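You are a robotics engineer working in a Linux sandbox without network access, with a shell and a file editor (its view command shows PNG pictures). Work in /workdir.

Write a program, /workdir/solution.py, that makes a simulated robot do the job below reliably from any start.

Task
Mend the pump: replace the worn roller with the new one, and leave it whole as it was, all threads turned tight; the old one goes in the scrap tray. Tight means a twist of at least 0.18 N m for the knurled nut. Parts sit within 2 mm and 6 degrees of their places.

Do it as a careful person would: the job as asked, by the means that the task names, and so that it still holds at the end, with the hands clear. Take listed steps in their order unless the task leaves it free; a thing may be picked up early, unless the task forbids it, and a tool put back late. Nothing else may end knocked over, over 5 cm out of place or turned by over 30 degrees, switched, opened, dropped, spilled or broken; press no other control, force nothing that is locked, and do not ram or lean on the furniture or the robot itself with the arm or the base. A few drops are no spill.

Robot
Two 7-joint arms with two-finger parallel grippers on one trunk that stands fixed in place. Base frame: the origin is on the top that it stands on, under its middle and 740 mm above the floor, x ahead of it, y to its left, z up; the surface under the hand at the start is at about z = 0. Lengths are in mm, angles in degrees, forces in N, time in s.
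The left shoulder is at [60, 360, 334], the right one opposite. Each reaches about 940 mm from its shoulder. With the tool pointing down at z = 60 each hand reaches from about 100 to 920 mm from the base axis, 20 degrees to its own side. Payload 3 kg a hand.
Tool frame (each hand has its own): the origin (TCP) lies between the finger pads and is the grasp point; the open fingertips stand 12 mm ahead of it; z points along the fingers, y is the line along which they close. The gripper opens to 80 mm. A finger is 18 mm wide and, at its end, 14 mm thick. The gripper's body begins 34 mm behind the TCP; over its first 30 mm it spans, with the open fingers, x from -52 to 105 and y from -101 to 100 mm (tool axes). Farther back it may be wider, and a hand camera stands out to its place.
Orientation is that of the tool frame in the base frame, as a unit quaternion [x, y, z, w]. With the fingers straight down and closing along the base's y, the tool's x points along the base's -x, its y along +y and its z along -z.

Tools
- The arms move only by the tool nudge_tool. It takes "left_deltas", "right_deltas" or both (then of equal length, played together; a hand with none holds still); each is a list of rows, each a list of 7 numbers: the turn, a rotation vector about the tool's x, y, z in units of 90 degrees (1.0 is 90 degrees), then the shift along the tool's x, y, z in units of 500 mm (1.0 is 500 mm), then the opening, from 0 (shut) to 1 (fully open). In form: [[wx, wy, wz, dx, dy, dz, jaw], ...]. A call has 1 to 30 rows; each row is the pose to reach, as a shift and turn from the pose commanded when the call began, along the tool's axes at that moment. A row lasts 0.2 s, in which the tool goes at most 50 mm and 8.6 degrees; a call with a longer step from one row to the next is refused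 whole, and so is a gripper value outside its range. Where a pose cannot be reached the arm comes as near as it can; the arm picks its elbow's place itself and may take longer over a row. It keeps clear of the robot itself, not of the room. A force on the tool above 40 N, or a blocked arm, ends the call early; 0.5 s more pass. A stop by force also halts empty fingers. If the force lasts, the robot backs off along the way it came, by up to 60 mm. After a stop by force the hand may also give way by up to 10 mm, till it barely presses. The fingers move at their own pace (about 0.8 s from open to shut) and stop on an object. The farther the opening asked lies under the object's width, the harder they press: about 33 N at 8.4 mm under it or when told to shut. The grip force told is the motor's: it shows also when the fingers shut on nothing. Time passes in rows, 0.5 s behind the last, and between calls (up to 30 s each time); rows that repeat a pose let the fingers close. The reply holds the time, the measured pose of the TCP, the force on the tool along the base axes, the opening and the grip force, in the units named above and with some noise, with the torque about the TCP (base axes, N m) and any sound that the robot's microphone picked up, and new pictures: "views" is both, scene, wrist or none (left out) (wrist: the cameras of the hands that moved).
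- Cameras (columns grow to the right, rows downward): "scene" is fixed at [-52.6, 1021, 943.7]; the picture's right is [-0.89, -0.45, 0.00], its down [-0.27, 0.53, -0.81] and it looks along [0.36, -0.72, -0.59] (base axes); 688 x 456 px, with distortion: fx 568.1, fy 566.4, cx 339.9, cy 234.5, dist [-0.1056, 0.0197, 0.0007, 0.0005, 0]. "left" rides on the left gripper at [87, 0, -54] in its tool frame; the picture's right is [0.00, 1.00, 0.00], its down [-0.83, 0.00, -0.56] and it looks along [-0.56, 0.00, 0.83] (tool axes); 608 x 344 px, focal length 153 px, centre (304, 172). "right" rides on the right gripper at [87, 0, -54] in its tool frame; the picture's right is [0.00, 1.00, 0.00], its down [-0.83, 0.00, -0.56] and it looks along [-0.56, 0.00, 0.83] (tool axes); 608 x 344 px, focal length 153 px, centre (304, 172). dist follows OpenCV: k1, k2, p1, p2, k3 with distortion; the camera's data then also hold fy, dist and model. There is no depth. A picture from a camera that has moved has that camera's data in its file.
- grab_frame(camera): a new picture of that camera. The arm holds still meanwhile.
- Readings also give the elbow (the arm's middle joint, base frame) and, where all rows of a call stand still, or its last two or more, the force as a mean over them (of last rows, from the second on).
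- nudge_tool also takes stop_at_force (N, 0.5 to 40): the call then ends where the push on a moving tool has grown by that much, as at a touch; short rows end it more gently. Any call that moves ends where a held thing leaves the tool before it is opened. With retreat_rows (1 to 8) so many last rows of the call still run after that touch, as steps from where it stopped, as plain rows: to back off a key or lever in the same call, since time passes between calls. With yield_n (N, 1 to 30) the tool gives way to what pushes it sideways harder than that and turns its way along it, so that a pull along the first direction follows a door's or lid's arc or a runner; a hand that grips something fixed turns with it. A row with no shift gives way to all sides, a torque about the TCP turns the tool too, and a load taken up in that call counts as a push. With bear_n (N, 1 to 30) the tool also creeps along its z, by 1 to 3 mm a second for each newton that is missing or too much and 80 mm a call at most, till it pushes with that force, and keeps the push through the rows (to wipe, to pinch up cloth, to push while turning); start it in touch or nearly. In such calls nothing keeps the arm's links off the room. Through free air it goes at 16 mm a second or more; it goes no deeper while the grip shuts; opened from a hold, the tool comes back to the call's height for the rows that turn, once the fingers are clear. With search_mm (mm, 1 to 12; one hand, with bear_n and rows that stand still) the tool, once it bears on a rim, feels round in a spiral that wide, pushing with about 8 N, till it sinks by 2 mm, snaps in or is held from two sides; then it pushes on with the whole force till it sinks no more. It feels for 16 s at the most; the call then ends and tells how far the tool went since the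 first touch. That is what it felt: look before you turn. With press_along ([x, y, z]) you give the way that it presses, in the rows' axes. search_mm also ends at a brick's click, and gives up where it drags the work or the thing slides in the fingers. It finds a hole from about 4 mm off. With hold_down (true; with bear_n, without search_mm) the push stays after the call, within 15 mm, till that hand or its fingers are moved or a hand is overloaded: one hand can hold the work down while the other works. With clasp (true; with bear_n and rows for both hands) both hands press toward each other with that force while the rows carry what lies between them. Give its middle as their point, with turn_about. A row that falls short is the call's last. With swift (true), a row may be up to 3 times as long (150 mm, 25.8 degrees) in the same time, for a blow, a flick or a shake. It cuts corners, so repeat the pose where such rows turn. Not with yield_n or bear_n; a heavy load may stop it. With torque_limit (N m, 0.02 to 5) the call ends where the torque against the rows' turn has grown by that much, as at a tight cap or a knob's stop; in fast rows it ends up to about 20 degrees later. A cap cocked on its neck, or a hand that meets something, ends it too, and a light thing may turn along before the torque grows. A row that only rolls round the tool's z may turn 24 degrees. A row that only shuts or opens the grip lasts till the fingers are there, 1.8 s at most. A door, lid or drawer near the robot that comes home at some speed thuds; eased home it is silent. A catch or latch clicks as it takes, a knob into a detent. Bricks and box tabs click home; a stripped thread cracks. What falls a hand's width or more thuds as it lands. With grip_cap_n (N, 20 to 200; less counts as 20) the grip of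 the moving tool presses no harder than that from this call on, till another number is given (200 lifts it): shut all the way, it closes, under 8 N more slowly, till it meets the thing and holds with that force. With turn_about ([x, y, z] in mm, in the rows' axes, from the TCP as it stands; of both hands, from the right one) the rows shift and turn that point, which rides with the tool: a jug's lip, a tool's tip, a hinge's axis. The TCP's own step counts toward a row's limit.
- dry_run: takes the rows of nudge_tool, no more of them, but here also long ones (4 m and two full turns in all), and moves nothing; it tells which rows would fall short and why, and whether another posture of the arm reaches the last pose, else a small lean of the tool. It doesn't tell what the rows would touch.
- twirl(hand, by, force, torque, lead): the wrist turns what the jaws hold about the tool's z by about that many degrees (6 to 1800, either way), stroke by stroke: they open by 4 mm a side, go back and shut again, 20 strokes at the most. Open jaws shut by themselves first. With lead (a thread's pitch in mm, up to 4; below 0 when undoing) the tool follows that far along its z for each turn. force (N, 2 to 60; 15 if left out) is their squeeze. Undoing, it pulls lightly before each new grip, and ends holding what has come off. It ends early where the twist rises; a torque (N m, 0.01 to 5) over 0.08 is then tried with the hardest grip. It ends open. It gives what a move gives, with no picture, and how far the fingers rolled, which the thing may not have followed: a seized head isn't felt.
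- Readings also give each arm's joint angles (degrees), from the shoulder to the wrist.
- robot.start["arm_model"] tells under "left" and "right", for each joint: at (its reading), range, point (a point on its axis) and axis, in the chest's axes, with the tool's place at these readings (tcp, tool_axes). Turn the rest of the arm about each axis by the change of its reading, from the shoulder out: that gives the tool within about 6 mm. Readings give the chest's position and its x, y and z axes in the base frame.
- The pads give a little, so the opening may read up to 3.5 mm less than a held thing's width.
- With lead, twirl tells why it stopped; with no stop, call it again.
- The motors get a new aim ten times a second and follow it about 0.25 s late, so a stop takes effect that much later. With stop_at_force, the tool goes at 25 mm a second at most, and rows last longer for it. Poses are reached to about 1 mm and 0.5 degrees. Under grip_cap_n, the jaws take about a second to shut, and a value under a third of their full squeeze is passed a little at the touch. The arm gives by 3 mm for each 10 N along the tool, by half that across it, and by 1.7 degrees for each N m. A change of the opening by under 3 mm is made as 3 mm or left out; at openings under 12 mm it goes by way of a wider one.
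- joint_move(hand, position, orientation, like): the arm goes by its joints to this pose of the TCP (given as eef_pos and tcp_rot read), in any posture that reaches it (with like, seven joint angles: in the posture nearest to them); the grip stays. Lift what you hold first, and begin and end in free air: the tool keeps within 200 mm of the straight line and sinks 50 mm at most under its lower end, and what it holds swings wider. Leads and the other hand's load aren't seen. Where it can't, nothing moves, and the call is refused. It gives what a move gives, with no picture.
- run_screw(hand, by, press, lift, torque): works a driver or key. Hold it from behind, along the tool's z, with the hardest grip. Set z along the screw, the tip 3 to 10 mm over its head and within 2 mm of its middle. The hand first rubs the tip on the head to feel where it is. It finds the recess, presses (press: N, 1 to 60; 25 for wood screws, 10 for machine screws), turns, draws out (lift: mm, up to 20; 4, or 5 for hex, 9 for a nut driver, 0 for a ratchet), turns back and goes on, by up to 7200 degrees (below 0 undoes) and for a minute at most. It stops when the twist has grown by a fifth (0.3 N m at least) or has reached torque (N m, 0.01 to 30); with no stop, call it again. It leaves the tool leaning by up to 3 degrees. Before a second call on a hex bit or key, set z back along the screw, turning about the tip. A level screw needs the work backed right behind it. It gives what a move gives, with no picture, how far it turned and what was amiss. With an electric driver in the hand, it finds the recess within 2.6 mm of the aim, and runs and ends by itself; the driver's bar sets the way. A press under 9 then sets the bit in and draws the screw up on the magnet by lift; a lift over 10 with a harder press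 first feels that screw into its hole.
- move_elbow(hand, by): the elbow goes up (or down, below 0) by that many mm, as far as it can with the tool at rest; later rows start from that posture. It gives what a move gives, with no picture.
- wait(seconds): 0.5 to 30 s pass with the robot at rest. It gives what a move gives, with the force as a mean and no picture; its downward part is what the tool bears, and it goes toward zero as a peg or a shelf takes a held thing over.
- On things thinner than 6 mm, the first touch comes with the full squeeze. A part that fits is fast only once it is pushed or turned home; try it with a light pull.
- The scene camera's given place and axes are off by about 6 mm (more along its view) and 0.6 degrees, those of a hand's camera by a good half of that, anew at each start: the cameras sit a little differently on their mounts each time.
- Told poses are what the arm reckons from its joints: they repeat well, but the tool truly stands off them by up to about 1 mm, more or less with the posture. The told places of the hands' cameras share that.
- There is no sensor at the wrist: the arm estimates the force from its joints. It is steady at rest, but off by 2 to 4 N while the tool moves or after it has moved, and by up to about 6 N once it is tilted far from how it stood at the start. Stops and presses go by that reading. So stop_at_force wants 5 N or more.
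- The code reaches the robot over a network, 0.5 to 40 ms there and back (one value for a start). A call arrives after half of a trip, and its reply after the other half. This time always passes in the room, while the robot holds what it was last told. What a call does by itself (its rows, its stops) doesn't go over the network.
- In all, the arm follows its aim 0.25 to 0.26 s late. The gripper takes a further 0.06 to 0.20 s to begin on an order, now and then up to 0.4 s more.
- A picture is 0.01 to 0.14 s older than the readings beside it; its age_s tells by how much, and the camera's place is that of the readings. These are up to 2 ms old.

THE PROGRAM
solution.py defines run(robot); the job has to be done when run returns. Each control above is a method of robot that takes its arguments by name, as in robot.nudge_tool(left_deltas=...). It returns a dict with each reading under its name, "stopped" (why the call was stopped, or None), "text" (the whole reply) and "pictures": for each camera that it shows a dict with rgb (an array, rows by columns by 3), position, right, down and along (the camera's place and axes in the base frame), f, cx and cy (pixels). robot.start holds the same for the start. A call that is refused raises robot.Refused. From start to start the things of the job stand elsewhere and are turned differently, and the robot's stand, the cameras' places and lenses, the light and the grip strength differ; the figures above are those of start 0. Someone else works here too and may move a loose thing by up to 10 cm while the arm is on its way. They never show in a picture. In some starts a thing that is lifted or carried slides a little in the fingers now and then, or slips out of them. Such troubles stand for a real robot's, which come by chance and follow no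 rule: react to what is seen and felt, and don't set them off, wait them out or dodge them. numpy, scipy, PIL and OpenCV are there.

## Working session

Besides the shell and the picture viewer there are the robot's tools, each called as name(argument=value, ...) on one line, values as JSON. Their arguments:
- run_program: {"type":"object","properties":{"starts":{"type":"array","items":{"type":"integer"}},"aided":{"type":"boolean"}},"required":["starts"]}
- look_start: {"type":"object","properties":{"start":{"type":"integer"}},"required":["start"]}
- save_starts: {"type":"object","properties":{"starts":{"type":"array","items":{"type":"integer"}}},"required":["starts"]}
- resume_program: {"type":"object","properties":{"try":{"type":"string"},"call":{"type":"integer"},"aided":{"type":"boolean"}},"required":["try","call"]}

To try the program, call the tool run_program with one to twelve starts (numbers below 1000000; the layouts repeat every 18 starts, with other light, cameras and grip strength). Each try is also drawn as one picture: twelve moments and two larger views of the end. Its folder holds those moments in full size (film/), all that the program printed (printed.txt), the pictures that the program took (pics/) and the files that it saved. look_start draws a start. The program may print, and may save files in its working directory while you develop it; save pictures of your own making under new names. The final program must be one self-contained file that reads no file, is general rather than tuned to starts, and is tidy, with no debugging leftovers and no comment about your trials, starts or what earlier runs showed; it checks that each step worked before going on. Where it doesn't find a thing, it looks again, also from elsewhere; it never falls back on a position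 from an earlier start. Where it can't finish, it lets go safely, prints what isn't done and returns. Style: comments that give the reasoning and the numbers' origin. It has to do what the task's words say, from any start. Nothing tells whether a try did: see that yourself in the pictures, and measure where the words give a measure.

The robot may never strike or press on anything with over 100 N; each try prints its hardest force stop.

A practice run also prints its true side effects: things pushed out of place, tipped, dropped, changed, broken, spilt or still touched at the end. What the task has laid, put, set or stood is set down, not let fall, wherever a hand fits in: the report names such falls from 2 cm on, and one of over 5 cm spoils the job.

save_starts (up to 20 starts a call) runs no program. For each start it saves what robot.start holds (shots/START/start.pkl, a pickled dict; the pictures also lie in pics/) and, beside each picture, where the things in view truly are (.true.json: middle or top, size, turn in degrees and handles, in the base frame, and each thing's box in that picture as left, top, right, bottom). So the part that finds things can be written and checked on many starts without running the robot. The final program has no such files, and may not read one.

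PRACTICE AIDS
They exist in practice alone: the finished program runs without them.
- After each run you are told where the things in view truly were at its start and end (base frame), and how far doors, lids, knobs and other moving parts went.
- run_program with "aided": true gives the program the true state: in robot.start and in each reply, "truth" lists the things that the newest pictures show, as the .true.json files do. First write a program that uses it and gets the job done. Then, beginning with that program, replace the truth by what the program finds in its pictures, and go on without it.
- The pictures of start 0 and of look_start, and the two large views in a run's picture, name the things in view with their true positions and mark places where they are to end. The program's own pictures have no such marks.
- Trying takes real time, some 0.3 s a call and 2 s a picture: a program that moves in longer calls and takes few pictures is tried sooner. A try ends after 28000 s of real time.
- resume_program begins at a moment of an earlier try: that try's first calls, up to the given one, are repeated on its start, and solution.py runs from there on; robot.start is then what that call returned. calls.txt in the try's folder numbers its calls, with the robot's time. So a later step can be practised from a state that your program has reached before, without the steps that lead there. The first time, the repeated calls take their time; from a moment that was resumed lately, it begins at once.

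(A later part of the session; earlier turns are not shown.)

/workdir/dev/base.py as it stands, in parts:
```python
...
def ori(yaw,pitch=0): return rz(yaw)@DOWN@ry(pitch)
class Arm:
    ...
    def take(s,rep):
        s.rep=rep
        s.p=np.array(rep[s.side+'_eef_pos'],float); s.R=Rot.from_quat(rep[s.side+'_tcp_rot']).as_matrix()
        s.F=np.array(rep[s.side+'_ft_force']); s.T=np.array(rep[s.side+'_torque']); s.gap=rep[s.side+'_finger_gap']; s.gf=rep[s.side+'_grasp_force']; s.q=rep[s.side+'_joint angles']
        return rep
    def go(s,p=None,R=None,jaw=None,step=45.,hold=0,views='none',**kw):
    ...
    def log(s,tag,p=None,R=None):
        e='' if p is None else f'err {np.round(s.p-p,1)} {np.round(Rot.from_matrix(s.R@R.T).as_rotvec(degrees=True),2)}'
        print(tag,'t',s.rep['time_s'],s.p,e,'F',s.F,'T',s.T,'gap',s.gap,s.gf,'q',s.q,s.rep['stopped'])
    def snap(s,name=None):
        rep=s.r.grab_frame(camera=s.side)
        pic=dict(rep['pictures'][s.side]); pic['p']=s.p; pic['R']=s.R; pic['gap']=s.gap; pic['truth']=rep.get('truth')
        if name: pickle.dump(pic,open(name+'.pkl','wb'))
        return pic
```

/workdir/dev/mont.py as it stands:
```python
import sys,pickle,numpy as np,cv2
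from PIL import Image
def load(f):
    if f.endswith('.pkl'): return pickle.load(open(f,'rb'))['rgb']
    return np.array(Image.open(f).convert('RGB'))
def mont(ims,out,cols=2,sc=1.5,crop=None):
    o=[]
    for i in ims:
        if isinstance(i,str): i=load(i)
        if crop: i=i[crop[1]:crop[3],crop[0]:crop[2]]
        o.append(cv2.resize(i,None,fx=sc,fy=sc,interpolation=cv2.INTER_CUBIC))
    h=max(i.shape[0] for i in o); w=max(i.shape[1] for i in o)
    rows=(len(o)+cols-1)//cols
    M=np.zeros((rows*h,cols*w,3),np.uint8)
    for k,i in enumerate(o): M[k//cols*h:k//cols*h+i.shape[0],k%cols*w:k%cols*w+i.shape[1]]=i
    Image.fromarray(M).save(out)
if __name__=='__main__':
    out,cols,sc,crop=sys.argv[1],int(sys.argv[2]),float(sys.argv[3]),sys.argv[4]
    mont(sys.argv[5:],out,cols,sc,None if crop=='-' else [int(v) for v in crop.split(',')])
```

View /workdir/pics/m.png

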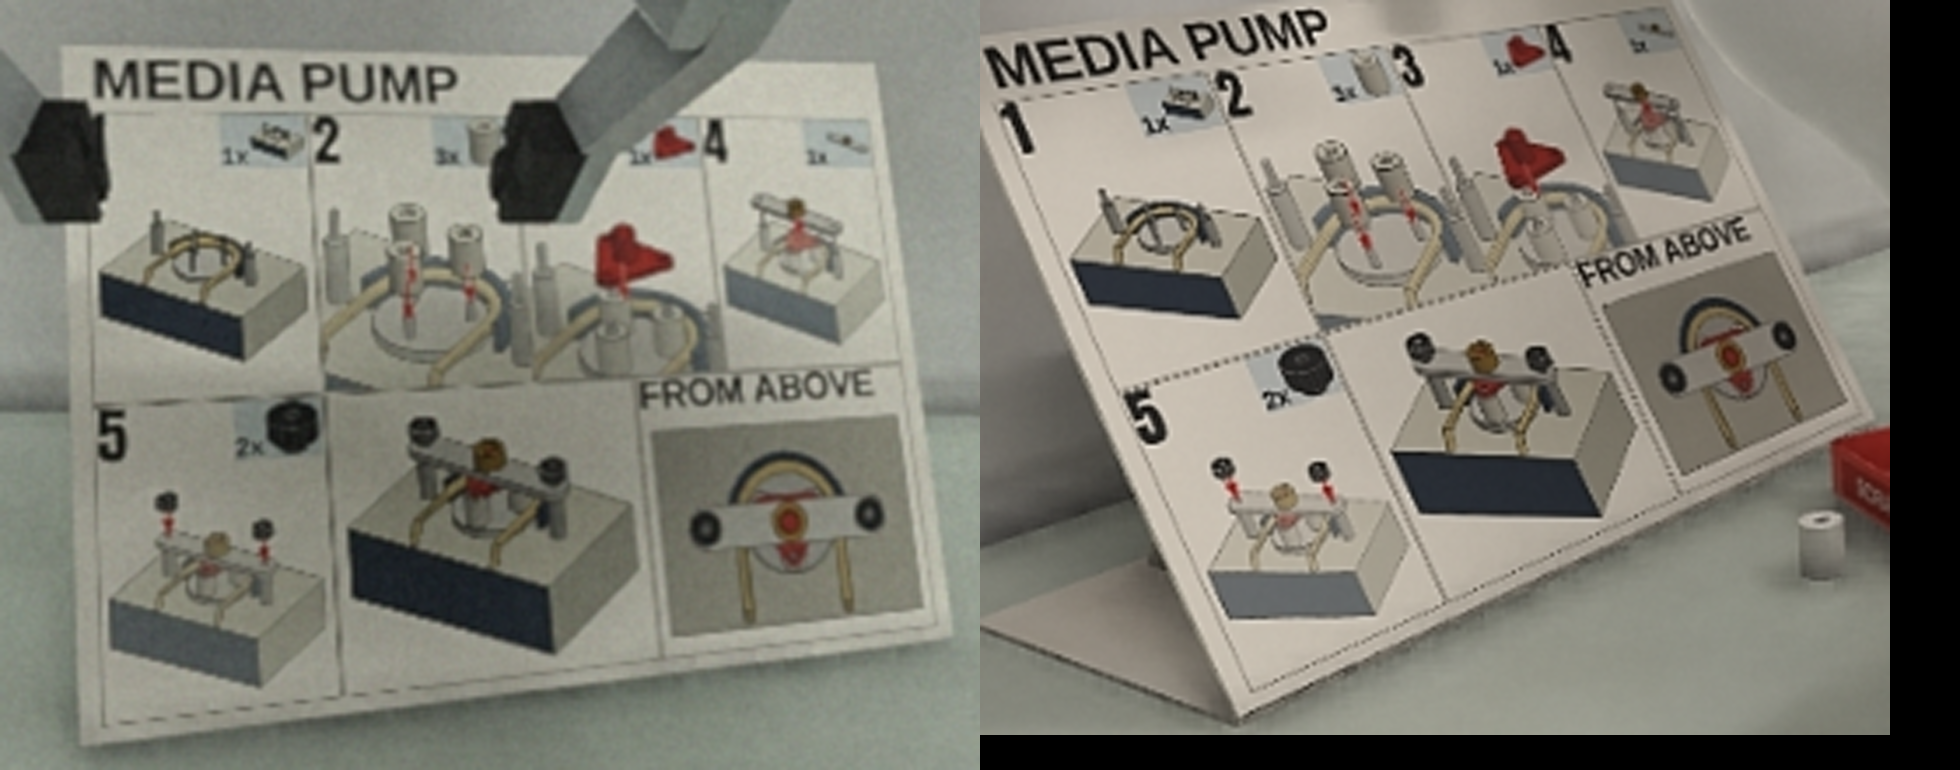

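View /workdir/pics/m2.png

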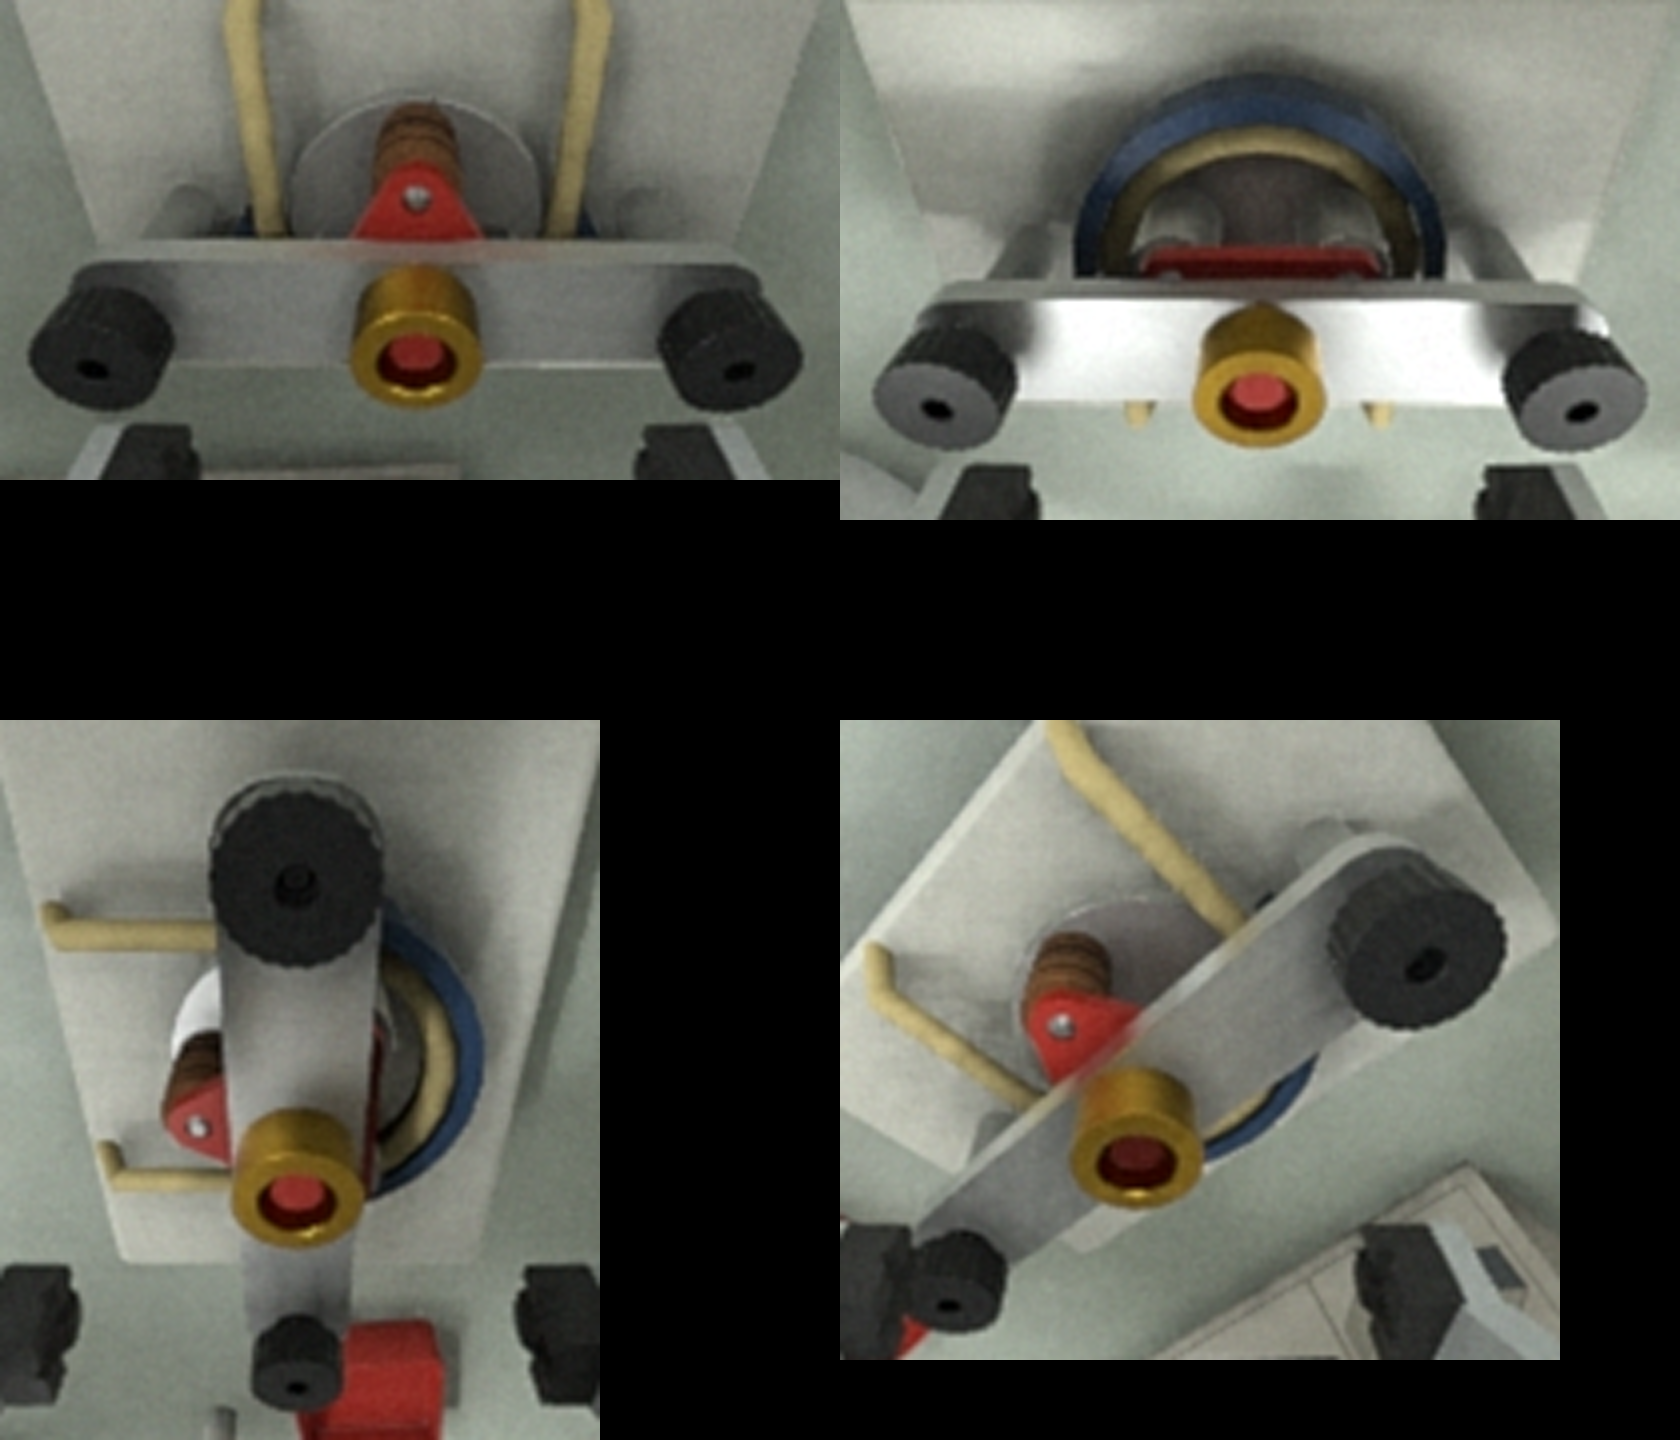

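```bash
cd /workdir; cat >> dev/base.py <<'E'
    def call(s,name,**kw):
        rep=s.take(getattr(s.r,name)(**kw)); s.log(name)
        print('   >>',' | '.join(l for l in rep['text'].split('\n') if not l.startswith(('left_','right_','chest','time_s'))))
        return rep
    def extra(s):
        print('   >>',' | '.join(l for l in s.rep['text'].split('\n') if not l.startswith(('left_','right_','chest','time_s'))))
def tr(pic,names=None):
    for t in pic['truth']:
        if names is None or t['name'] in names: print('     T',t['name'],t.get('centre'),t.get('yaw'),t.get('tilt'),t.get('foot_top_z'))
E
cat dev/base.py > solution.py; cat >> solution.py <<'E'
def run(robot):
    a=Arm(robot,'left')
    c=np.array([298,104,0.]); yaw=3
    n=np.array([294.6,169.9,0])
    a.go([330,104,330],ori(yaw))
    a.go(n+[0,0,170],ori(yaw),jaw=45); a.snap('n0')
    a.go(n+[0,0,131],ori(yaw),step=15); a.go(n+[0,0,131],ori(yaw)); a.snap('n1')
    a.go(jaw=0,grip_cap_n=30); a.extra(); a.snap('n2')
    for k in range(4):
        a.call('twirl',hand='left',by=-720,force=30,lead=-1.0)
        tr(a.snap(f'n3_{k}'),['knurled nut','media pump'])
        if a.gap<28: break
    a.go(a.p+[0,0,30],step=10); tr(a.snap('n4'),['knurled nut','media pump'])
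E
```

```text
(no output)
```

run_program(starts=[3], aided=true)

```text
start 3: the program ran to its end; ended at 210 s after 18 calls; force stops 0; side effects: pu nut0 is still touched; picture: runs/005_start3/film.png
truly, at the start (base frame, mm): media pump middle [298.0, 104.0, 65.0], turned -87.0 degrees; roller middle [311.0, 83.0, 89.0], turned -87.0 degrees; roller middle [309.0, 125.0, 89.0], turned -87.0 degrees; roller middle [261.0, -236.0, 13.0], turned 52.0 degrees; roller plate middle [292.0, 103.0, 116.0], turned -87.0 degrees; bearing bridge middle [298.0, 104.0, 121.0], turned -87.0 degrees; knurled nut middle [295.0, 170.0, 126.0], turned -87.0 degrees; knurled nut middle [301.0, 38.0, 126.0], turned -87.0 degrees; worn roller middle [274.0, 103.0, 89.0], turned -87.0 degrees; scrap tray top [355.0, -183.0, 4.0], turned -80.0 degrees; leaflet middle [624.0, -57.0, 133.0], turned -83.0 degrees
truly, at the end (base frame, mm): media pump middle [298.0, 104.0, 65.0], turned -87.0 degrees; roller middle [311.0, 84.0, 89.0], turned -87.0 degrees; roller middle [309.0, 125.0, 89.0], turned -87.0 degrees; roller middle [261.0, -236.0, 13.0], turned 52.0 degrees; roller plate middle [292.0, 103.0, 116.0], turned -87.0 degrees; bearing bridge middle [298.0, 104.0, 121.0], turned -87.0 degrees; knurled nut middle [294.0, 170.0, 168.0], turned -171.0 degrees; knurled nut middle [301.0, 38.0, 126.0], turned -87.0 degrees; worn roller middle [274.0, 103.0, 89.0], turned -87.0 degrees; scrap tray top [355.0, -183.0, 4.0], turned -80.0 degrees; leaflet middle [624.0, -57.0, 133.0], turned -83.0 degrees; scrap tray middle [355.0, -183.0, 15.0], turned -80.0 degrees
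.3 -1.1  0.4] [ 0.   -0.11  0.21] F [-0.1  0.8  0.7] T [-0.3   0.15 -0.03] gap 45.0 0.2 q [18.7, -17.5, 26.5, 173.1, 19.2, 23.8, 29.7] None
go t 5.2 [295.1 169.8 131.3] err [ 0.5 -0.1  0.3] [ 0.   -0.11 -0.25] F [-0.3  0.1  0.5] T [-0.18  0.15 -0.05] gap 45.0 0.1 q [18.8, -17.6, 26.3, 173.2, 19.2, 23.8, 29.0] None
go t 6.8 [295.2 169.8 130.1] err [ 0.1  0.  -1.2] [ 0.   -0.11 -0.  ] F [-0.1  0.7  0.1] T [-0.35  0.06 -0.19] gap 25.2 27.8 q [18.7, -17.3, 26.3, 173.2, 19.1, 23.5, 29.1] None
   >> left joints allow a turn about the tool's z of: [280.0, -120.0]
twirl t 67.3 [294.9 169.8 132.8]  F [ 1.3  0.6 -0.5] T [-0.13  0.32 -0.09] gap 39.5 0.0 q [21.0, -17.7, 23.2, 173.0, 17.0, 24.6, 30.8] None
   >> fingers rolled: -720.0 | strokes: 6
     T media pump [298.0, 104.0, 65.0] -87.0 0 [0.0, 129.0]
     T knurled nut [295.0, 170.0, 128.0] -87.0 0 [119.0, 137.0]
     T knurled nut [301.0, 38.0, 126.0] -87.0 0 [117.0, 135.0]
twirl t 128.8 [294.9 169.9 134.9]  F [-1.2  0.1  0. ] T [-0.21 -0.05 -0.08] gap 39.5 0.1 q [20.8, -18.2, 23.4, 172.8, 18.8, 25.6, 29.8] None
   >> fingers rolled: -720.0 | strokes: 6
     T media pump [298.0, 104.0, 65.0] -87.0 0 [0.0, 129.0]
     T knurled nut [295.0, 170.0, 130.0] -88.0 0 [121.0, 139.0]
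     T knurled nut [301.0, 38.0, 126.0] -87.0 0 [117.0, 135.0]
twirl t 190.3 [294.6 169.8 136.4]  F [ 0.8  1.1 -0.2] T [-0.25  0.1  -0.02] gap 39.2 0.0 q [20.7, -18.7, 23.6, 172.9, 19.4, 26.1, 29.7] None
   >> fingers rolled: -720.0 | strokes: 6
     T media pump [298.0, 104.0, 65.0] -87.0 0 [0.0, 129.0]
     T knurled nut [294.0, 170.0, 132.0] -91.0 0 [123.0, 141.0]
     T knurled nut [301.0, 38.0, 126.0] -87.0 0 [117.0, 135.0]
twirl t 209.3 [294.4 169.8 141.6]  F [-0.3  2.9 -0.3] T [-0.48  0.22 -0.14] gap 25.2 27.4 q [-0.4, -25.6, 50.5, 171.2, 40.1, 32.6, 116.2] it has come off its thread and is still held
   >> fingers rolled: -280.0 | strokes: 3 | stopped: it has come off its thread and is still held
     T media pump [298.0, 104.0, 65.0] -87.0 0 [0.0, 129.0]
     T knurled nut [294.0, 170.0, 137.0] -171.0 1 [128.0, 147.0]
     T knurled nut [301.0, 38.0, 126.0] -87.0 0 [117.0, 135.0]
go t 210.5 [294.6 169.6 172.5] err [ 0.2 -0.2  0.9] [0. 0. 0.] F [-0.5  1.4  0.1] T [-0.27 -0.14 -0.09] gap 25.2 27.9 q [-2.2, -36.4, 51.7, 169.9, 43.5, 44.0, 113.2] None
     T media pump [298.0, 104.0, 65.0] -87.0 0 [0.0, 129.0]
     T knurled nut [294.0, 170.0, 168.0] -171.0 1 [159.0, 177.0]
     T knurled nut [301.0, 38.0, 126.0] -87.0 0 [117.0, 135.0]
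```

```bash
cd /workdir; python3 - <<'E'
import sys; sys.path.insert(0,'dev')
from mont import *
from scipy.spatial.transform import Rotation as Rot
ims=[]
np.set_printoptions(suppress=True,precision=2)
for s in range(18):
    st=pickle.load(open(f'shots/{s}/start.pkl','rb'))
    o=[]
    for side in ['left','right']:
        pic=st['pictures'][side]; R=Rot.from_quat(st[side+'_tcp_rot']).as_matrix(); p=np.array(st[side+'_eef_pos'])
        C=R.T@np.array([pic['right'],pic['down'],pic['along']]).T
        C0=np.array([[0,1,0],[-0.8268,0,-0.5625],[-0.5625,0,0.8268]]).T
        o.append(f"{R.T@(pic['position']-p)} {Rot.from_matrix(C0.T@C).as_rotvec(degrees=True)} {pic['f']} {pic['cx']} {pic['cy']}")
        if s<8: ims.append(pic['rgb'][200:310,190:420])
    print(s,*o)
mont(ims,'pics/m.png',4,2)
E
```

```text
0 [ 85.9  -1.4 -52.6] [-0.01 -0.02 -0.02] 152.7 304.0 172.0 [ 86.4  -0.1 -53.9] [ 0.01 -0.   -0.02] 152.7 304.0 172.0
1 [ 85.9   -1.13 -52.5 ] [ 0.09 -0.1   0.06] 152.7 304.0 172.0 [ 86.2   -0.03 -54.5 ] [ 0.04 -0.02  0.07] 152.7 304.0 172.0
2 [ 85.8   -1.23 -52.3 ] [ 0.05 -0.11  0.11] 152.7 304.0 172.0 [ 86.4   -0.13 -54.  ] [ 0.05 -0.09  0.04] 152.7 304.0 172.0
3 [ 86.1   -1.03 -52.6 ] [ 0.04 -0.02  0.02] 152.7 304.0 172.0 [ 86.6   0.2 -54.2] [-0.    0.04  0.02] 152.7 304.0 172.0
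4 [ 85.8  -1.3 -52.5] [0.04 0.01 0.03] 152.7 304.0 172.0 [ 86.39  -0.19 -54.07] [ 0.08 -0.06  0.05] 152.7 304.0 172.0
5 [ 86.    -1.47 -52.3 ] [ 0.08 -0.01  0.01] 152.7 304.0 172.0 [ 86.4  -0.1 -54.3] [ 0.06 -0.06  0.04] 152.7 304.0 172.0
6 [ 85.7  -1.3 -52.1] [ 0.1  -0.02 -0.06] 152.7 304.0 172.0 [ 86.6   0.2 -53.9] [ 0.12 -0.01 -0.03] 152.7 304.0 172.0
7 [ 85.9  -0.9 -52.3] [-0.01  0.02 -0.01] 152.7 304.0 172.0 [ 86.5   0.  -54.1] [-0.01 -0.   -0.05] 152.7 304.0 172.0
8 [ 86.    -1.13 -52.5 ] [-0.03 -0.07 -0.  ] 152.7 304.0 172.0 [ 86.51   0.07 -54.03] [-0.04 -0.02 -0.02] 152.7 304.0 172.0
9 [ 85.9  -1.2 -52.4] [ 0.14 -0.03 -0.01] 152.7 304.0 172.0 [ 86.39   0.01 -54.07] [ 0.18 -0.05 -0.01] 152.7 304.0 172.0
10 [ 85.7   -1.01 -52.6 ] [0.05 0.07 0.1 ] 152.7 304.0 172.0 [ 86.61   0.1  -53.73] [ 0.02 -0.02  0.05] 152.7 304.0 172.0
11 [ 86.   -1.3 -52.5] [-0.05 -0.09 -0.04] 152.7 304.0 172.0 [ 86.7   0.  -54.1] [-0.03 -0.06  0.01] 152.7 304.0 172.0
12 [ 85.8  -1.3 -52.7] [-0.03 -0.09 -0.05] 152.7 304.0 172.0 [ 86.48   0.27 -54.35] [-0.   -0.13 -0.07] 152.7 304.0 172.0
13 [ 85.1  -1.1 -51.3] [-0.02  0.02 -0.02] 152.7 304.0 172.0 [ 86.5  -0.2 -54.2] [-0.01 -0.01 -0.02] 152.7 304.0 172.0
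14 [ 85.9  -0.9 -52.4] [-0.07 -0.07 -0.02] 152.7 304.0 172.0 [ 86.5   0.1 -53.9] [-0.03 -0.08  0.04] 152.7 304.0 172.0
15 [ 85.8  -1.2 -52.6] [ 0.08 -0.11 -0.1 ] 152.7 304.0 172.0 [ 85.7    0.07 -52.7 ] [ 0.11 -0.13 -0.07] 152.7 304.0 172.0
16 [ 86.1   -1.03 -52.4 ] [0.07 0.02 0.05] 152.7 304.0 172.0 [ 86.4    0.03 -54.2 ] [0.12 0.04 0.01] 152.7 304.0 172.0
17 [ 85.9  -1.2 -52.5] [ 0.12 -0.03  0.01] 152.7 304.0 172.0 [ 86.6  -0.1 -54.1] [ 0.08  0.04 -0.05] 152.7 304.0 172.0
```

View /workdir/pics/m.png

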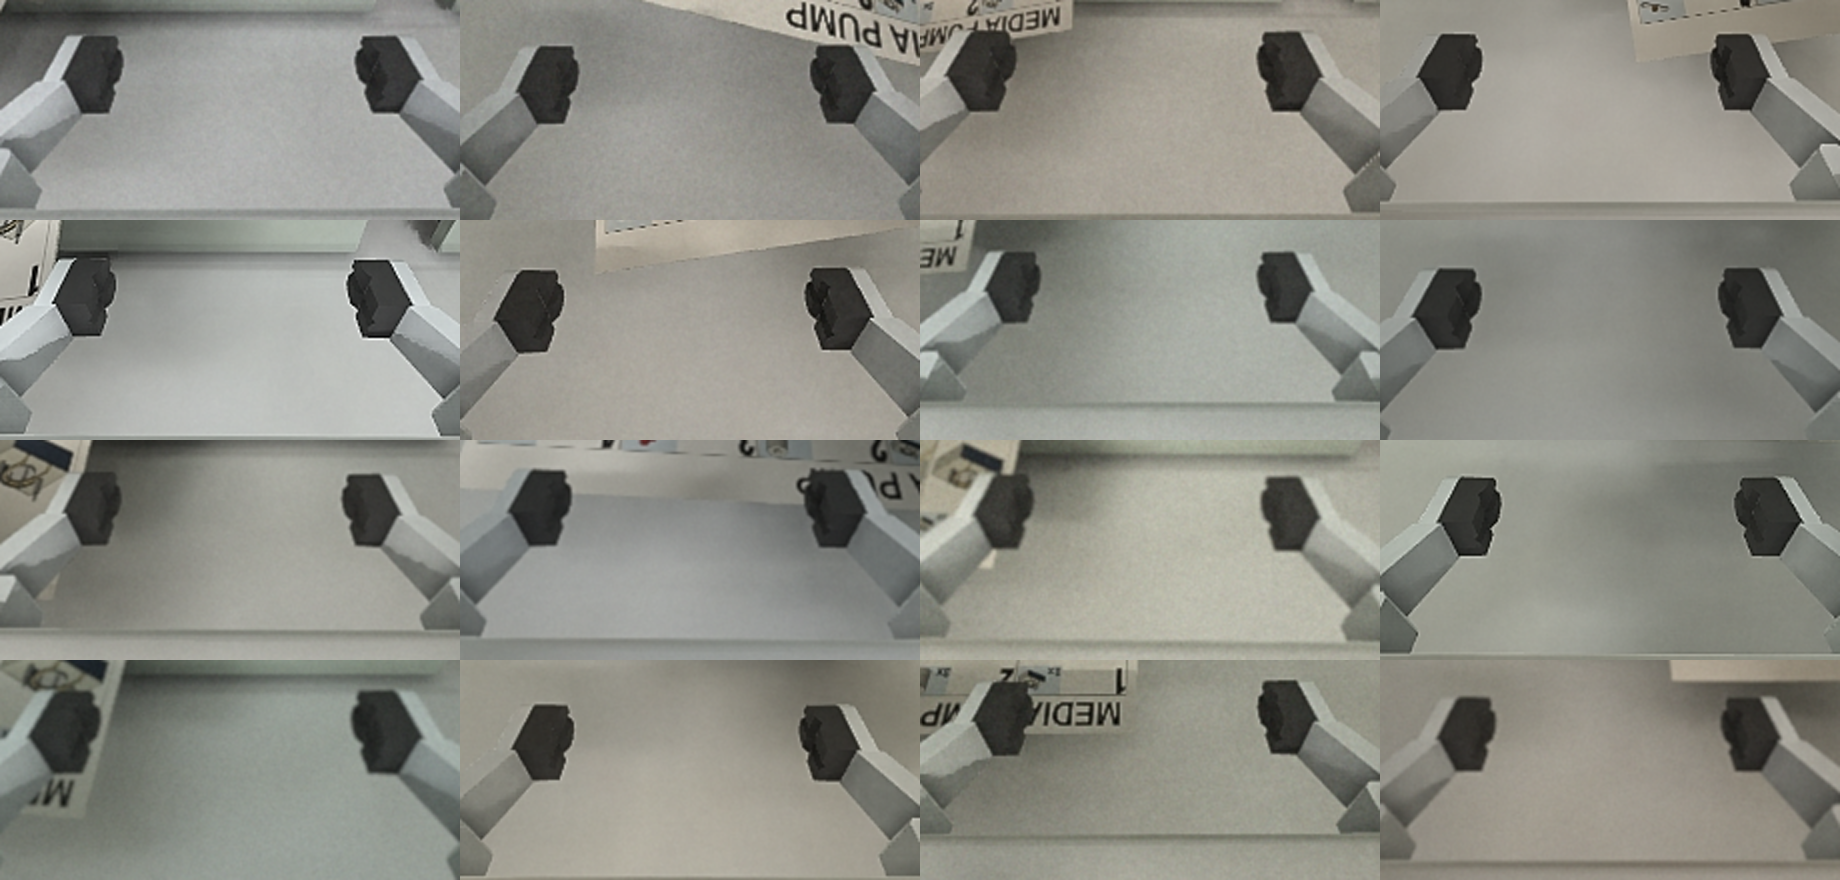

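```bash
cd /workdir; cat dev/base.py > solution.py; cat >> solution.py <<'E'
def run(robot):
    l=Arm(robot,'left'); a=Arm(robot,'right')
    l.go([350,620,420],ori(20))
    c=np.array([298,104,0.]); yaw=3; ex=np.array([np.cos(np.radians(-87)),np.sin(np.radians(-87)),0]); ey=np.array([-ex[1],ex[0],0])
    Z=np.array([0,0,1.]); R=ori(yaw)
    a.go([330,104,330],R)
    def orbit(tag,p,z,yaws=(-40,3,48,93,138,183)):
        for y in yaws:
            a.go(p+Z*z,ori(y)); a.snap(f'{tag}_{y}')
        a.go(p+Z*z,R)
    def setdown(p,z,tag,names):
        a.go([*a.p[:2],175],R); tr(a.snap(tag+'_held'),names)
        a.go([*p,175],R); a.go([*p,z+6],R); a.snap(tag+'_low')
        a.go([*p,z-4],R,step=3,stop_at_force=6); a.extra()
        a.go(jaw=50); a.go([*p,z+25],R); tr(a.snap(tag+'_down'),names); a.go([*p,z+60],R); a.snap(tag+'_down2');  a.go([*p,175],R)
    orbit('whole',c,165)
    for k,(s,p) in enumerate([(1,(220,-60)),(-1,(170,-110))]):
        n=c+66*s*ex
        a.go(n+Z*170,R,jaw=45); a.go(n+Z*131,R,step=15)
        a.go(jaw=0,grip_cap_n=40)
        a.call('twirl',hand='right',by=-1800,force=30,lead=-1.0)
        a.call('twirl',hand='right',by=-1800,force=30,lead=-1.0)
        a.go(a.p+Z*30,step=10); a.go(R=R)
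        setdown(p,14,f'nut{k}',['knurled nut'])
    orbit('nonut',c,165)
    a.go(c+Z*170,R,jaw=45); a.go(c+Z*131,R,step=15); a.snap('br0'); a.go(jaw=0); a.snap('br1')
    a.go(a.p+Z*30,step=3,stop_at_force=25); a.extra()
    setdown((420,90),22,'bridge',['bearing bridge'])
    orbit('nobridge',c,160)
    a.go(c+Z*160,R,jaw=35); a.go(c+Z*124,R,step=15); a.snap('pl0'); a.go(jaw=0); a.snap('pl1')
    a.go(a.p+Z*30,step=3,stop_at_force=25); a.extra()
    setdown((300,-70),22,'plate',['roller plate'])
    orbit('noplate',c,150)
    w=c-24*ey
    a.go(w+Z*150,R,jaw=35); a.go(w+Z*101,R,step=10,stop_at_force=10); a.snap('w0'); a.go(jaw=0); a.snap('w1')
    a.go(a.p+Z*40,step=3,stop_at_force=25); a.extra()
    setdown((355,-183),29,'worn',['worn roller'])
    orbit('bare',c,150)
    orbit('barew',w,130,(-40,3,48))
E
```

```text
(no output)
```

run_program(starts=[3], aided=true)

```text
start 3: the program ran to its end; ended at 282 s after 166 calls; force stops 1, the hardest at 78 N; side effects: none; picture: runs/006_start3/film.png
truly, at the start (base frame, mm): media pump middle [298.0, 104.0, 65.0], turned -87.0 degrees; roller middle [311.0, 83.0, 89.0], turned -87.0 degrees; roller middle [309.0, 125.0, 89.0], turned -87.0 degrees; roller middle [261.0, -236.0, 13.0], turned 52.0 degrees; roller plate middle [292.0, 103.0, 116.0], turned -87.0 degrees; bearing bridge middle [298.0, 104.0, 121.0], turned -87.0 degrees; knurled nut middle [295.0, 170.0, 126.0], turned -87.0 degrees; knurled nut middle [301.0, 38.0, 126.0], turned -87.0 degrees; worn roller middle [274.0, 103.0, 89.0], turned -87.0 degrees; scrap tray top [355.0, -183.0, 4.0], turned -80.0 degrees; leaflet middle [624.0, -57.0, 133.0], turned -83.0 degrees
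truly, at the end (base frame, mm): media pump middle [302.0, 102.0, 65.0], turned -85.0 degrees; roller middle [316.0, 82.0, 89.0], turned -83.0 degrees; roller middle [312.0, 124.0, 89.0], turned -86.0 degrees; roller middle [261.0, -236.0, 13.0], turned 52.0 degrees; roller plate middle [296.0, 101.0, 116.0], turned -85.0 degrees; bearing bridge middle [302.0, 102.0, 121.0], turned -86.0 degrees; knurled nut middle [297.0, 168.0, 126.0], turned -85.0 degrees; knurled nut middle [308.0, 36.0, 131.0], turned 134.0 degrees; worn roller middle [278.0, 100.0, 89.0], turned -107.0 degrees; scrap tray top [355.0, -183.0, 4.0], turned -80.0 degrees; scrap tray middle [355.0, -183.0, 15.0], turned -80.0 degrees; leaflet middle [624.0, -57.0, 133.0], turned -83.0 degrees
0.1] [-0.23 -0.12  0.32] F [ 1.7  1.3 -1.6] T [-0.13  0.07  0.07] gap 50.2 0.0 q [-68.9, 72.2, 76.0, 156.5, -95.7, 68.4, 83.2] None
     T worn roller [275.0, 98.0, 89.0] -109.0 0 [76.0, 102.0]
go t 258.5 [ 354.7 -183.2   89.6] err [-0.3 -0.2  0.6] [ 0.11  0.23 -0.14] F [ 0.4  0.9 -1.4] T [ 0.07 -0.06  0.  ] gap 50.2 0.1 q [-72.3, 72.4, 83.1, 158.0, -89.3, 71.1, 81.6] None
go t 259.4 [ 355.2 -183.5  174.8] err [ 0.2 -0.5 -0.2] [ 0.23  0.01 -0.14] F [ 1.7  1.5 -3.2] T [-0.01  0.15 -0.03] gap 50.2 0.0 q [-77.6, 73.5, 100.2, 158.7, -74.4, 78.1, 78.1] None
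go t 261.6 [296.5 104.1 148.9] err [-1.5  0.1 -1.1] [-0.25 -0.03  0.12] F [ 0.3 -0.5 -0.7] T [ 0.08 -0.05  0.21] gap 50.2 0.0 q [15.1, 18.3, 47.0, 132.3, -22.6, 37.4, 118.9] None
go t 263.3 [298.2 104.4 149.5] err [ 0.2  0.4 -0.5] [ 0.01 -0.34  0.21] F [ 1.7  1.  -0.2] T [-0.06  0.25  0.09] gap 50.2 0.0 q [11.9, 19.4, 50.0, 132.2, -25.1, 37.6, 77.3] None
go t 265.1 [298.3 103.6 150.1] err [ 0.3 -0.4  0.1] [ 0.15 -0.06  0.16] F [ 1.5  1.8 -0.5] T [ 0.05  0.33 -0.02] gap 50.2 0.1 q [3.3, 23.7, 58.4, 131.7, -32.0, 39.9, 36.9] None
go t 266.9 [298.1 103.9 150. ] err [ 0.1 -0.1  0. ] [-0.09  0.4  -0.25] F [ 1.4  1.3 -0.6] T [0.12 0.13 0.11] gap 50.2 0.0 q [-3.4, 30.2, 65.6, 130.5, -40.7, 44.1, -1.9] None
go t 268.7 [297.8 104.2 150. ] err [-0.2  0.2  0. ] [-0.15 -0.07  0.06] F [ 0.6  0.  -0.3] T [0.11 0.12 0.05] gap 50.2 0.1 q [-8.1, 37.5, 71.3, 129.5, -49.7, 49.2, -41.5] None
go t 270.4 [297.9 104.  149.9] err [-0.1  0.  -0.1] [ 0.   -0.11 -0.02] F [ 0.9  0.4 -1.6] T [0.08 0.14 0.  ] gap 50.2 0.0 q [-11.2, 44.9, 75.5, 128.7, -57.2, 54.5, -82.2] None
go t 275.6 [297.7 104.2 150.1] err [-0.3  0.2  0.1] [ 0.22  0.24 -0.02] F [ 1.1  0.4 -0.5] T [0.16 0.13 0.09] gap 50.2 0.0 q [11.4, 19.4, 50.4, 132.3, -24.4, 37.5, 77.0] None
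go t 277.3 [274.2 102.5 129.8] err [ 0.2 -0.2 -0.2] [ 0.07 -0.15 -0.24] F [ 1.9  1.8 -2.6] T [-0.19  0.28  0.08] gap 50.2 0.0 q [26.8, 16.7, 36.9, 135.2, -19.1, 32.6, 118.9] None
go t 279.0 [273.9 102.6 129.9] err [-0.1 -0.1 -0.1] [-0.12  0.11  0.44] F [ 0.7  0.4 -0.5] T [0.12 0.01 0.15] gap 50.2 0.1 q [19.9, 18.7, 43.6, 134.7, -23.3, 33.9, 78.2] None
go t 280.7 [272.5  99.7 129.5] err [-1.5 -3.  -0.5] [-0.57 -0.13 -0.35] F [-3.5 -8.7  2.6] T [-0.12  0.13 -0.15] gap 50.8 2.2 q [11.2, 21.8, 52.0, 134.5, -30.6, 36.1, 39.2] None
go t 282.4 [276.  105.9 130.2] err [2.  3.2 0.2] [ 0.46 -0.1   0.09] F [-0.4  0.2 -1.7] T [0.01 0.05 0.16] gap 50.2 0.2 q [20.4, 18.9, 43.0, 134.4, -23.4, 33.2, 78.5] None
```

```bash
cd /workdir; grep -v '^go.*None$' runs/006_start3/printed.txt | cut -c1-250
```

```text
twirl t 88.7 [301.2  37.3 133.9]  F [ 1.7 -0.4  0.1] T [ 0.    0.36 -0.04] gap 39.5 0.1 q [-13.5, 21.3, 68.4, 142.3, -36.7, 35.0, -208.6] None
   >> fingers rolled: -1010.0 | strokes: 6
twirl t 150.3 [301.4  37.7 135.2]  F [ 1.5  1.4 -0.4] T [-0.1   0.2   0.13] gap 39.2 0.1 q [-16.7, 24.3, 71.3, 142.1, -40.8, 36.5, -206.2] None
   >> fingers rolled: -720.0 | strokes: 5
go t 152.9 [302.   37.4 166.4] err [2.9 1.2 9.5] [  0.7    0.14 -44.94] F [ 2.   0.7 -1. ] T [-0.07  0.2   0.09] gap 0.0 30.0 q [-28.2, 89.2, 95.3, 137.1, -85.9, 92.5, -209.0] stopped in row 4 (right hand): the held thing left the tool; the commanded
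     T knurled nut [296.0, 164.0, 126.0] -87.0 0 [117.0, 135.0]
     T knurled nut [302.0, 32.0, 131.0] -151.0 0 [122.0, 140.0]
   >> right hand out of reach, approached as far as the arm can: row 1 (row 1: joint 2, 7 at its end (1 is at the shoulder); short by 3.0 mm and 1.0 degrees) | right joints allow a turn about the tool's z of: [320.0, 0.0]
     T knurled nut [296.0, 164.0, 126.0] -87.0 0 [117.0, 135.0]
     T knurled nut [302.0, 32.0, 131.0] -151.0 0 [122.0, 140.0]
twirl t 164.3 [288.4  32.9 160.4]  F [ 2.7  0.4 -0.1] T [0.25 0.25 0.1 ] gap 0.0 29.9 q [-27.6, 98.3, 96.5, 139.2, -91.4, 100.4, -208.7] the jaws are shut, and hold nothing
   >> fingers rolled: 0.0 | strokes: 0 | stopped: the jaws are shut, and hold nothing
twirl t 166.3 [288.4  32.9 160.4]  F [2.7 0.3 0. ] T [0.26 0.25 0.11] gap 0.0 30.3 q [-27.6, 98.3, 96.5, 139.2, -91.4, 100.4, -208.7] the jaws are shut, and hold nothing
   >> fingers rolled: 0.0 | strokes: 0 | stopped: the jaws are shut, and hold nothing
     T knurled nut [296.0, 164.0, 126.0] -87.0 0 [117.0, 135.0]
     T knurled nut [302.0, 32.0, 131.0] -151.0 0 [122.0, 140.0]
   >> right hand out of reach, approached as far as the arm can: row 1 (row 1: joint 2, 7 at its end (1 is at the shoulder); short by 4.0 mm and 1.0 degrees) | right joints allow a turn about the tool's z of: [320.0, 0.0]
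     T knurled nut [296.0, 164.0, 126.0] -87.0 0 [117.0, 135.0]
     T knurled nut [302.0, 32.0, 131.0] -151.0 0 [122.0, 140.0]
go t 193.7 [297.8 103.1 160.6] err [-1.   4.1  0. ] [ 0.35 -0.11  0.11] F [ 1.5  2.1 -2.3] T [-0.18  0.22 -0.05] gap 0.0 33.1 q [-15.8, 63.6, 85.2, 127.2, -70.9, 71.0, 104.0] stopped in row 10 (right hand): the held thing left the tool; the commanded
   >> right joints allow a turn about the tool's z of: [50.0, -310.0] | stopped in row 10 (right hand): the held thing left the tool; the commanded pose is now the measured one
     T bearing bridge [299.0, 99.0, 121.0] -87.0 0 [109.0, 133.0]
go t 197.0 [420.8  90.4  64.8] err [ 0.8  0.4 36.8] [-0.01  0.34  0.21] F [ 1.5 -0.9 -0.5] T [0.09 0.35 0.29] gap 0.0 33.1 q [-14.5, 71.5, 72.1, 114.4, -79.0, 66.7, 91.3] stopped in row 4 (right hand): the force on the tool passed its limit at 78 N (
go t 198.9 [421.4  89.8  50.8] err [ 1.4 -0.2 32.8] [-0.01  0.46  0.21] F [ 3.1 -0.2 -0.7] T [0.17 0.22 0.03] gap 0.0 33.7 q [-13.8, 72.0, 70.4, 113.8, -79.7, 65.4, 91.3] stopped in row 7 (right hand): the force on the tool changed by as much as was 
   >> right joints allow a turn about the tool's z of: [110.0, -300.0] | stops so far: 1, the hardest at 78 N | stopped in row 7 (right hand): the force on the tool changed by as much as was asked; the commanded pose now lies on the row's line, as fa
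     T bearing bridge [299.0, 99.0, 121.0] -87.0 0 [109.0, 133.0]
   >> right joints allow a turn about the tool's z of: [330.0, 0.0] | stops so far: 1, the hardest at 78 N
     T roller plate [293.0, 99.0, 116.0] -87.0 0 [102.0, 129.0]
   >> right hand out of reach, approached as far as the arm can: row 1 (row 1: joint 2, 7 at its end (1 is at the shoulder); short by 5.0 mm and 1.0 degrees) | right joints allow a turn about the tool's z of: [320.0, 0.0] | stops so far: 1, the harde
     T roller plate [293.0, 99.0, 116.0] -87.0 0 [102.0, 129.0]
go t 246.1 [273.6 102.9 119.2] err [-0.4  0.2 18.2] [ 0.   -0.11  0.21] F [0.8 0.7 0.9] T [-0.07 -0.01  0.11] gap 34.8 0.1 q [-13.4, 68.8, 81.8, 129.1, -78.0, 70.6, 108.8] stopped in row 4 (right hand): the force on the tool changed by as much as was
   >> right joints allow a turn about the tool's z of: [10.0, -310.0] | stops so far: 1, the hardest at 78 N
     T worn roller [275.0, 98.0, 89.0] -109.0 0 [76.0, 102.0]
   >> right joints allow a turn about the tool's z of: [40.0, -290.0] | stops so far: 1, the hardest at 78 N
     T worn roller [275.0, 98.0, 89.0] -109.0 0 [76.0, 102.0]
```

```bash
cd /workdir; grep -n 'commanded' runs/006_start3/printed.txt | sed 's/.*stopped in/stopped in/' | cut -c1-420 | sort | uniq | head -8; cat > dev/base.py <<'E'
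import numpy as np, cv2, pickle, time
from scipy.spatial.transform import Rotation as Rot
np.set_printoptions(suppress=True,precision=2,linewidth=200)
DOWN=np.diag([-1.,1.,-1.]); Z=np.array([0,0,1.])
def rz(d): return Rot.from_euler('z',d,degrees=True).as_matrix()
def ry(d): return Rot.from_euler('y',d,degrees=True).as_matrix()
def rx(d): return Rot.from_euler('x',d,degrees=True).as_matrix()
def ori(yaw,pitch=0): return rz(yaw)@DOWN@ry(pitch)
def wrap(a): return (a+180)%360-180
class Arm:
    def __init__(s,robot,side):
        s.r=robot; s.side=side; s.sg=1 if side=='left' else -1; s.take(robot.start); s.sync(); s.jaw=0 if s.gf>5 else s.gap
    def take(s,rep):
        s.rep=rep
        s.p=np.array(rep[s.side+'_eef_pos'],float); s.R=Rot.from_quat(rep[s.side+'_tcp_rot']).as_matrix()
        s.F=np.array(rep[s.side+'_ft_force']); s.T=np.array(rep[s.side+'_torque']); s.gap=rep[s.side+'_finger_gap']; s.gf=rep[s.side+'_grasp_force']; s.q=rep[s.side+'_joint angles']
        return rep
    def az(s,p): return np.degrees(np.arctan2(p[1]-360*s.sg,p[0]-60))
    def sync(s):
        s.cp=s.p.copy(); s.cR=s.R.copy()
        y=np.degrees(np.arctan2(-s.R[0,1],s.R[1,1])); g=s.az(s.p)+s.sg*s.q[6]
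        s.yaw=g+wrap(y-g); M=ori(s.yaw).T@s.R; s.pitch=np.degrees(np.arctan2(M[0,2],M[2,2]))
    def go(s,p=None,yaw=None,pitch=None,jaw=None,step=45.,hold=1,**kw):
        p=s.cp if p is None else np.array(p,float); yaw=s.yaw if yaw is None else yaw; pitch=0 if pitch is None else pitch
        if jaw is not None: s.jaw=jaw
        p0,y0,t0=s.cp.copy(),s.yaw,s.pitch
        n=max(1,int(np.ceil(max(np.linalg.norm(p-p0)/step,np.hypot(yaw-y0,pitch-t0)/7.5))))
        ps=[(p0+(p-p0)*k/n,ori(y0+(yaw-y0)*k/n,t0+(pitch-t0)*k/n)) for k in range(1,n+1)]
        ps+=[ps[-1]]*hold
        for i in range(0,len(ps),20):
            ch=ps[i:i+20]
            rows=[[float(v) for v in (*(Rot.from_matrix(s.cR.T@R).as_rotvec(degrees=True)/90),*(s.cR.T@(q-s.cp)/500),s.jaw/80)] for q,R in ch]
            rep=s.take(s.r.nudge_tool(**{s.side+'_deltas':rows},views='none',**kw))
            s.cp,s.cR=ch[-1]
            if rep['stopped']: break
        s.yaw,s.pitch=yaw,pitch
        s.log('go',p,ori(yaw,pitch))
        if rep['stopped'] or 'out of reach' in rep['text'] or 'bear_n' in kw: s.extra(); s.sync()
        elif hold and np.linalg.norm(s.p-s.cp)>.6 and np.linalg.norm(s.F)<4: s.sync()
        return rep
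    def log(s,tag,p=None,R=None):
        e='' if p is None else f'err {s.p-p} {Rot.from_matrix(s.R@R.T).as_rotvec(degrees=True)}'
        print(tag,'t',s.rep['time_s'],s.p,e,'F',s.F,'T',s.T,'gap',s.gap,s.gf,'q',np.round(s.q).astype(int))
    def snap(s,name=None):
        rep=s.r.grab_frame(camera=s.side)
        pic=dict(rep['pictures'][s.side]); pic['p']=s.p; pic['R']=s.R; pic['gap']=s.gap; pic['truth']=rep.get('truth'); pic['side']=s.side
        if name: pickle.dump(pic,open(name+'.pkl','wb'))
        return pic
    def call(s,name,**kw):
        rep=s.take(getattr(s.r,name)(**kw)); s.log(name); s.extra(); s.sync()
        return rep
    def extra(s):
        print('   >>',' | '.join(l for l in s.rep['text'].split('\n') if not l.startswith(('left_','right_','chest','time_s'))))
def tr(pic,names=None):
    for t in pic['truth']:
        if names is None or t['name'] in names: print('     T',t['name'],t.get('centre'),t.get('yaw'),t.get('tilt'),t.get('foot_top_z'))
E
cat dev/base.py > solution.py; cat >> solution.py <<'E'
def run(robot):
    l=Arm(robot,'left'); a=Arm(robot,'right')
    l.go([350,620,420],20)
    c=np.array([298,104,0.]); ex=np.array([np.cos(np.radians(-87)),np.sin(np.radians(-87)),0]); ey=np.array([-ex[1],ex[0],0])
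    Y=3
    a.go([330,104,330],Y)
    def orbit(tag,p,z,yaws=(3,48,93,138,183)):
        for y in yaws:
            a.go(p+Z*z,y); a.snap(f'{tag}_{y}')
        a.go(p+Z*z,Y)
    def setdown(p,z,tag,names,y=Y):
        a.go([*a.cp[:2],175]); tr(a.snap(tag+'_held'),names)
        a.go([*p,175],y); a.go([*p,z+6],step=25); a.snap(tag+'_low')
        a.go([*p,z-4],step=3,stop_at_force=6)
        a.go(jaw=50); a.go([*p,z+25]); tr(a.snap(tag+'_down'),names); a.go([*p,z+60]); a.snap(tag+'_down2');  a.go([*p,175],Y)
    for k,(s,p) in enumerate([(1,(300,-70)),(-1,(440,-90))]):
        n=c+66*s*ex
        a.go(n+Z*170,Y,jaw=45); a.go(n+Z*131,step=15)
        a.go(jaw=0,grip_cap_n=40)
        for i in range(5):
            r=a.call('twirl',hand='right',by=-1800,force=30,lead=-1.0)
            if r['stopped']: break
        assert a.gap>20 and a.gf>10
        a.go(a.cp+Z*30,step=10); a.go(yaw=Y)
        setdown(p,14,f'nut{k}',['knurled nut'])
    orbit('nonut',c,165)
    a.go(c+Z*170,Y,jaw=45); a.go(c+Z*131,step=15); a.snap('br0'); a.go(jaw=0); a.snap('br1')
    a.go(a.cp+Z*30,step=3,stop_at_force=25)
    setdown((370,270),22,'bridge',['bearing bridge'],93)
    orbit('nobridge',c,160)
    a.go(c+Z*160,Y,jaw=35); a.go(c+Z*124,step=15); a.snap('pl0'); a.go(jaw=0); a.snap('pl1')
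    a.go(a.cp+Z*30,step=3,stop_at_force=25)
    setdown((230,-90),22,'plate',['roller plate'],48)
    orbit('noplate',c,150)
    w=c-24*ey
    a.go(w+Z*150,Y,jaw=35); a.go(w+Z*101,step=10,stop_at_force=10); a.snap('w0'); a.go(jaw=0); a.snap('w1')
    a.go(a.cp+Z*40,step=3,stop_at_force=25)
    setdown((355,-183),29,'worn',['worn roller'])
    orbit('bare',c,150)
    orbit('barew',w,135,(-20,3,30))
E
```

```text
stopped in row 10 (right hand): the held thing left the tool; the commanded pose is now the measured one
stopped in row 4 (right hand): the force on the tool changed by as much as was asked; the commanded pose now lies on the row's line, as far along as the tool got
stopped in row 4 (right hand): the force on the tool passed its limit at 78 N (the readings are from after the stop); the commanded pose is now the measured one
stopped in row 4 (right hand): the held thing left the tool; the commanded pose is now the measured one
stopped in row 7 (right hand): the force on the tool changed by as much as was asked; the commanded pose now lies on the row's line, as far along as the tool got
```

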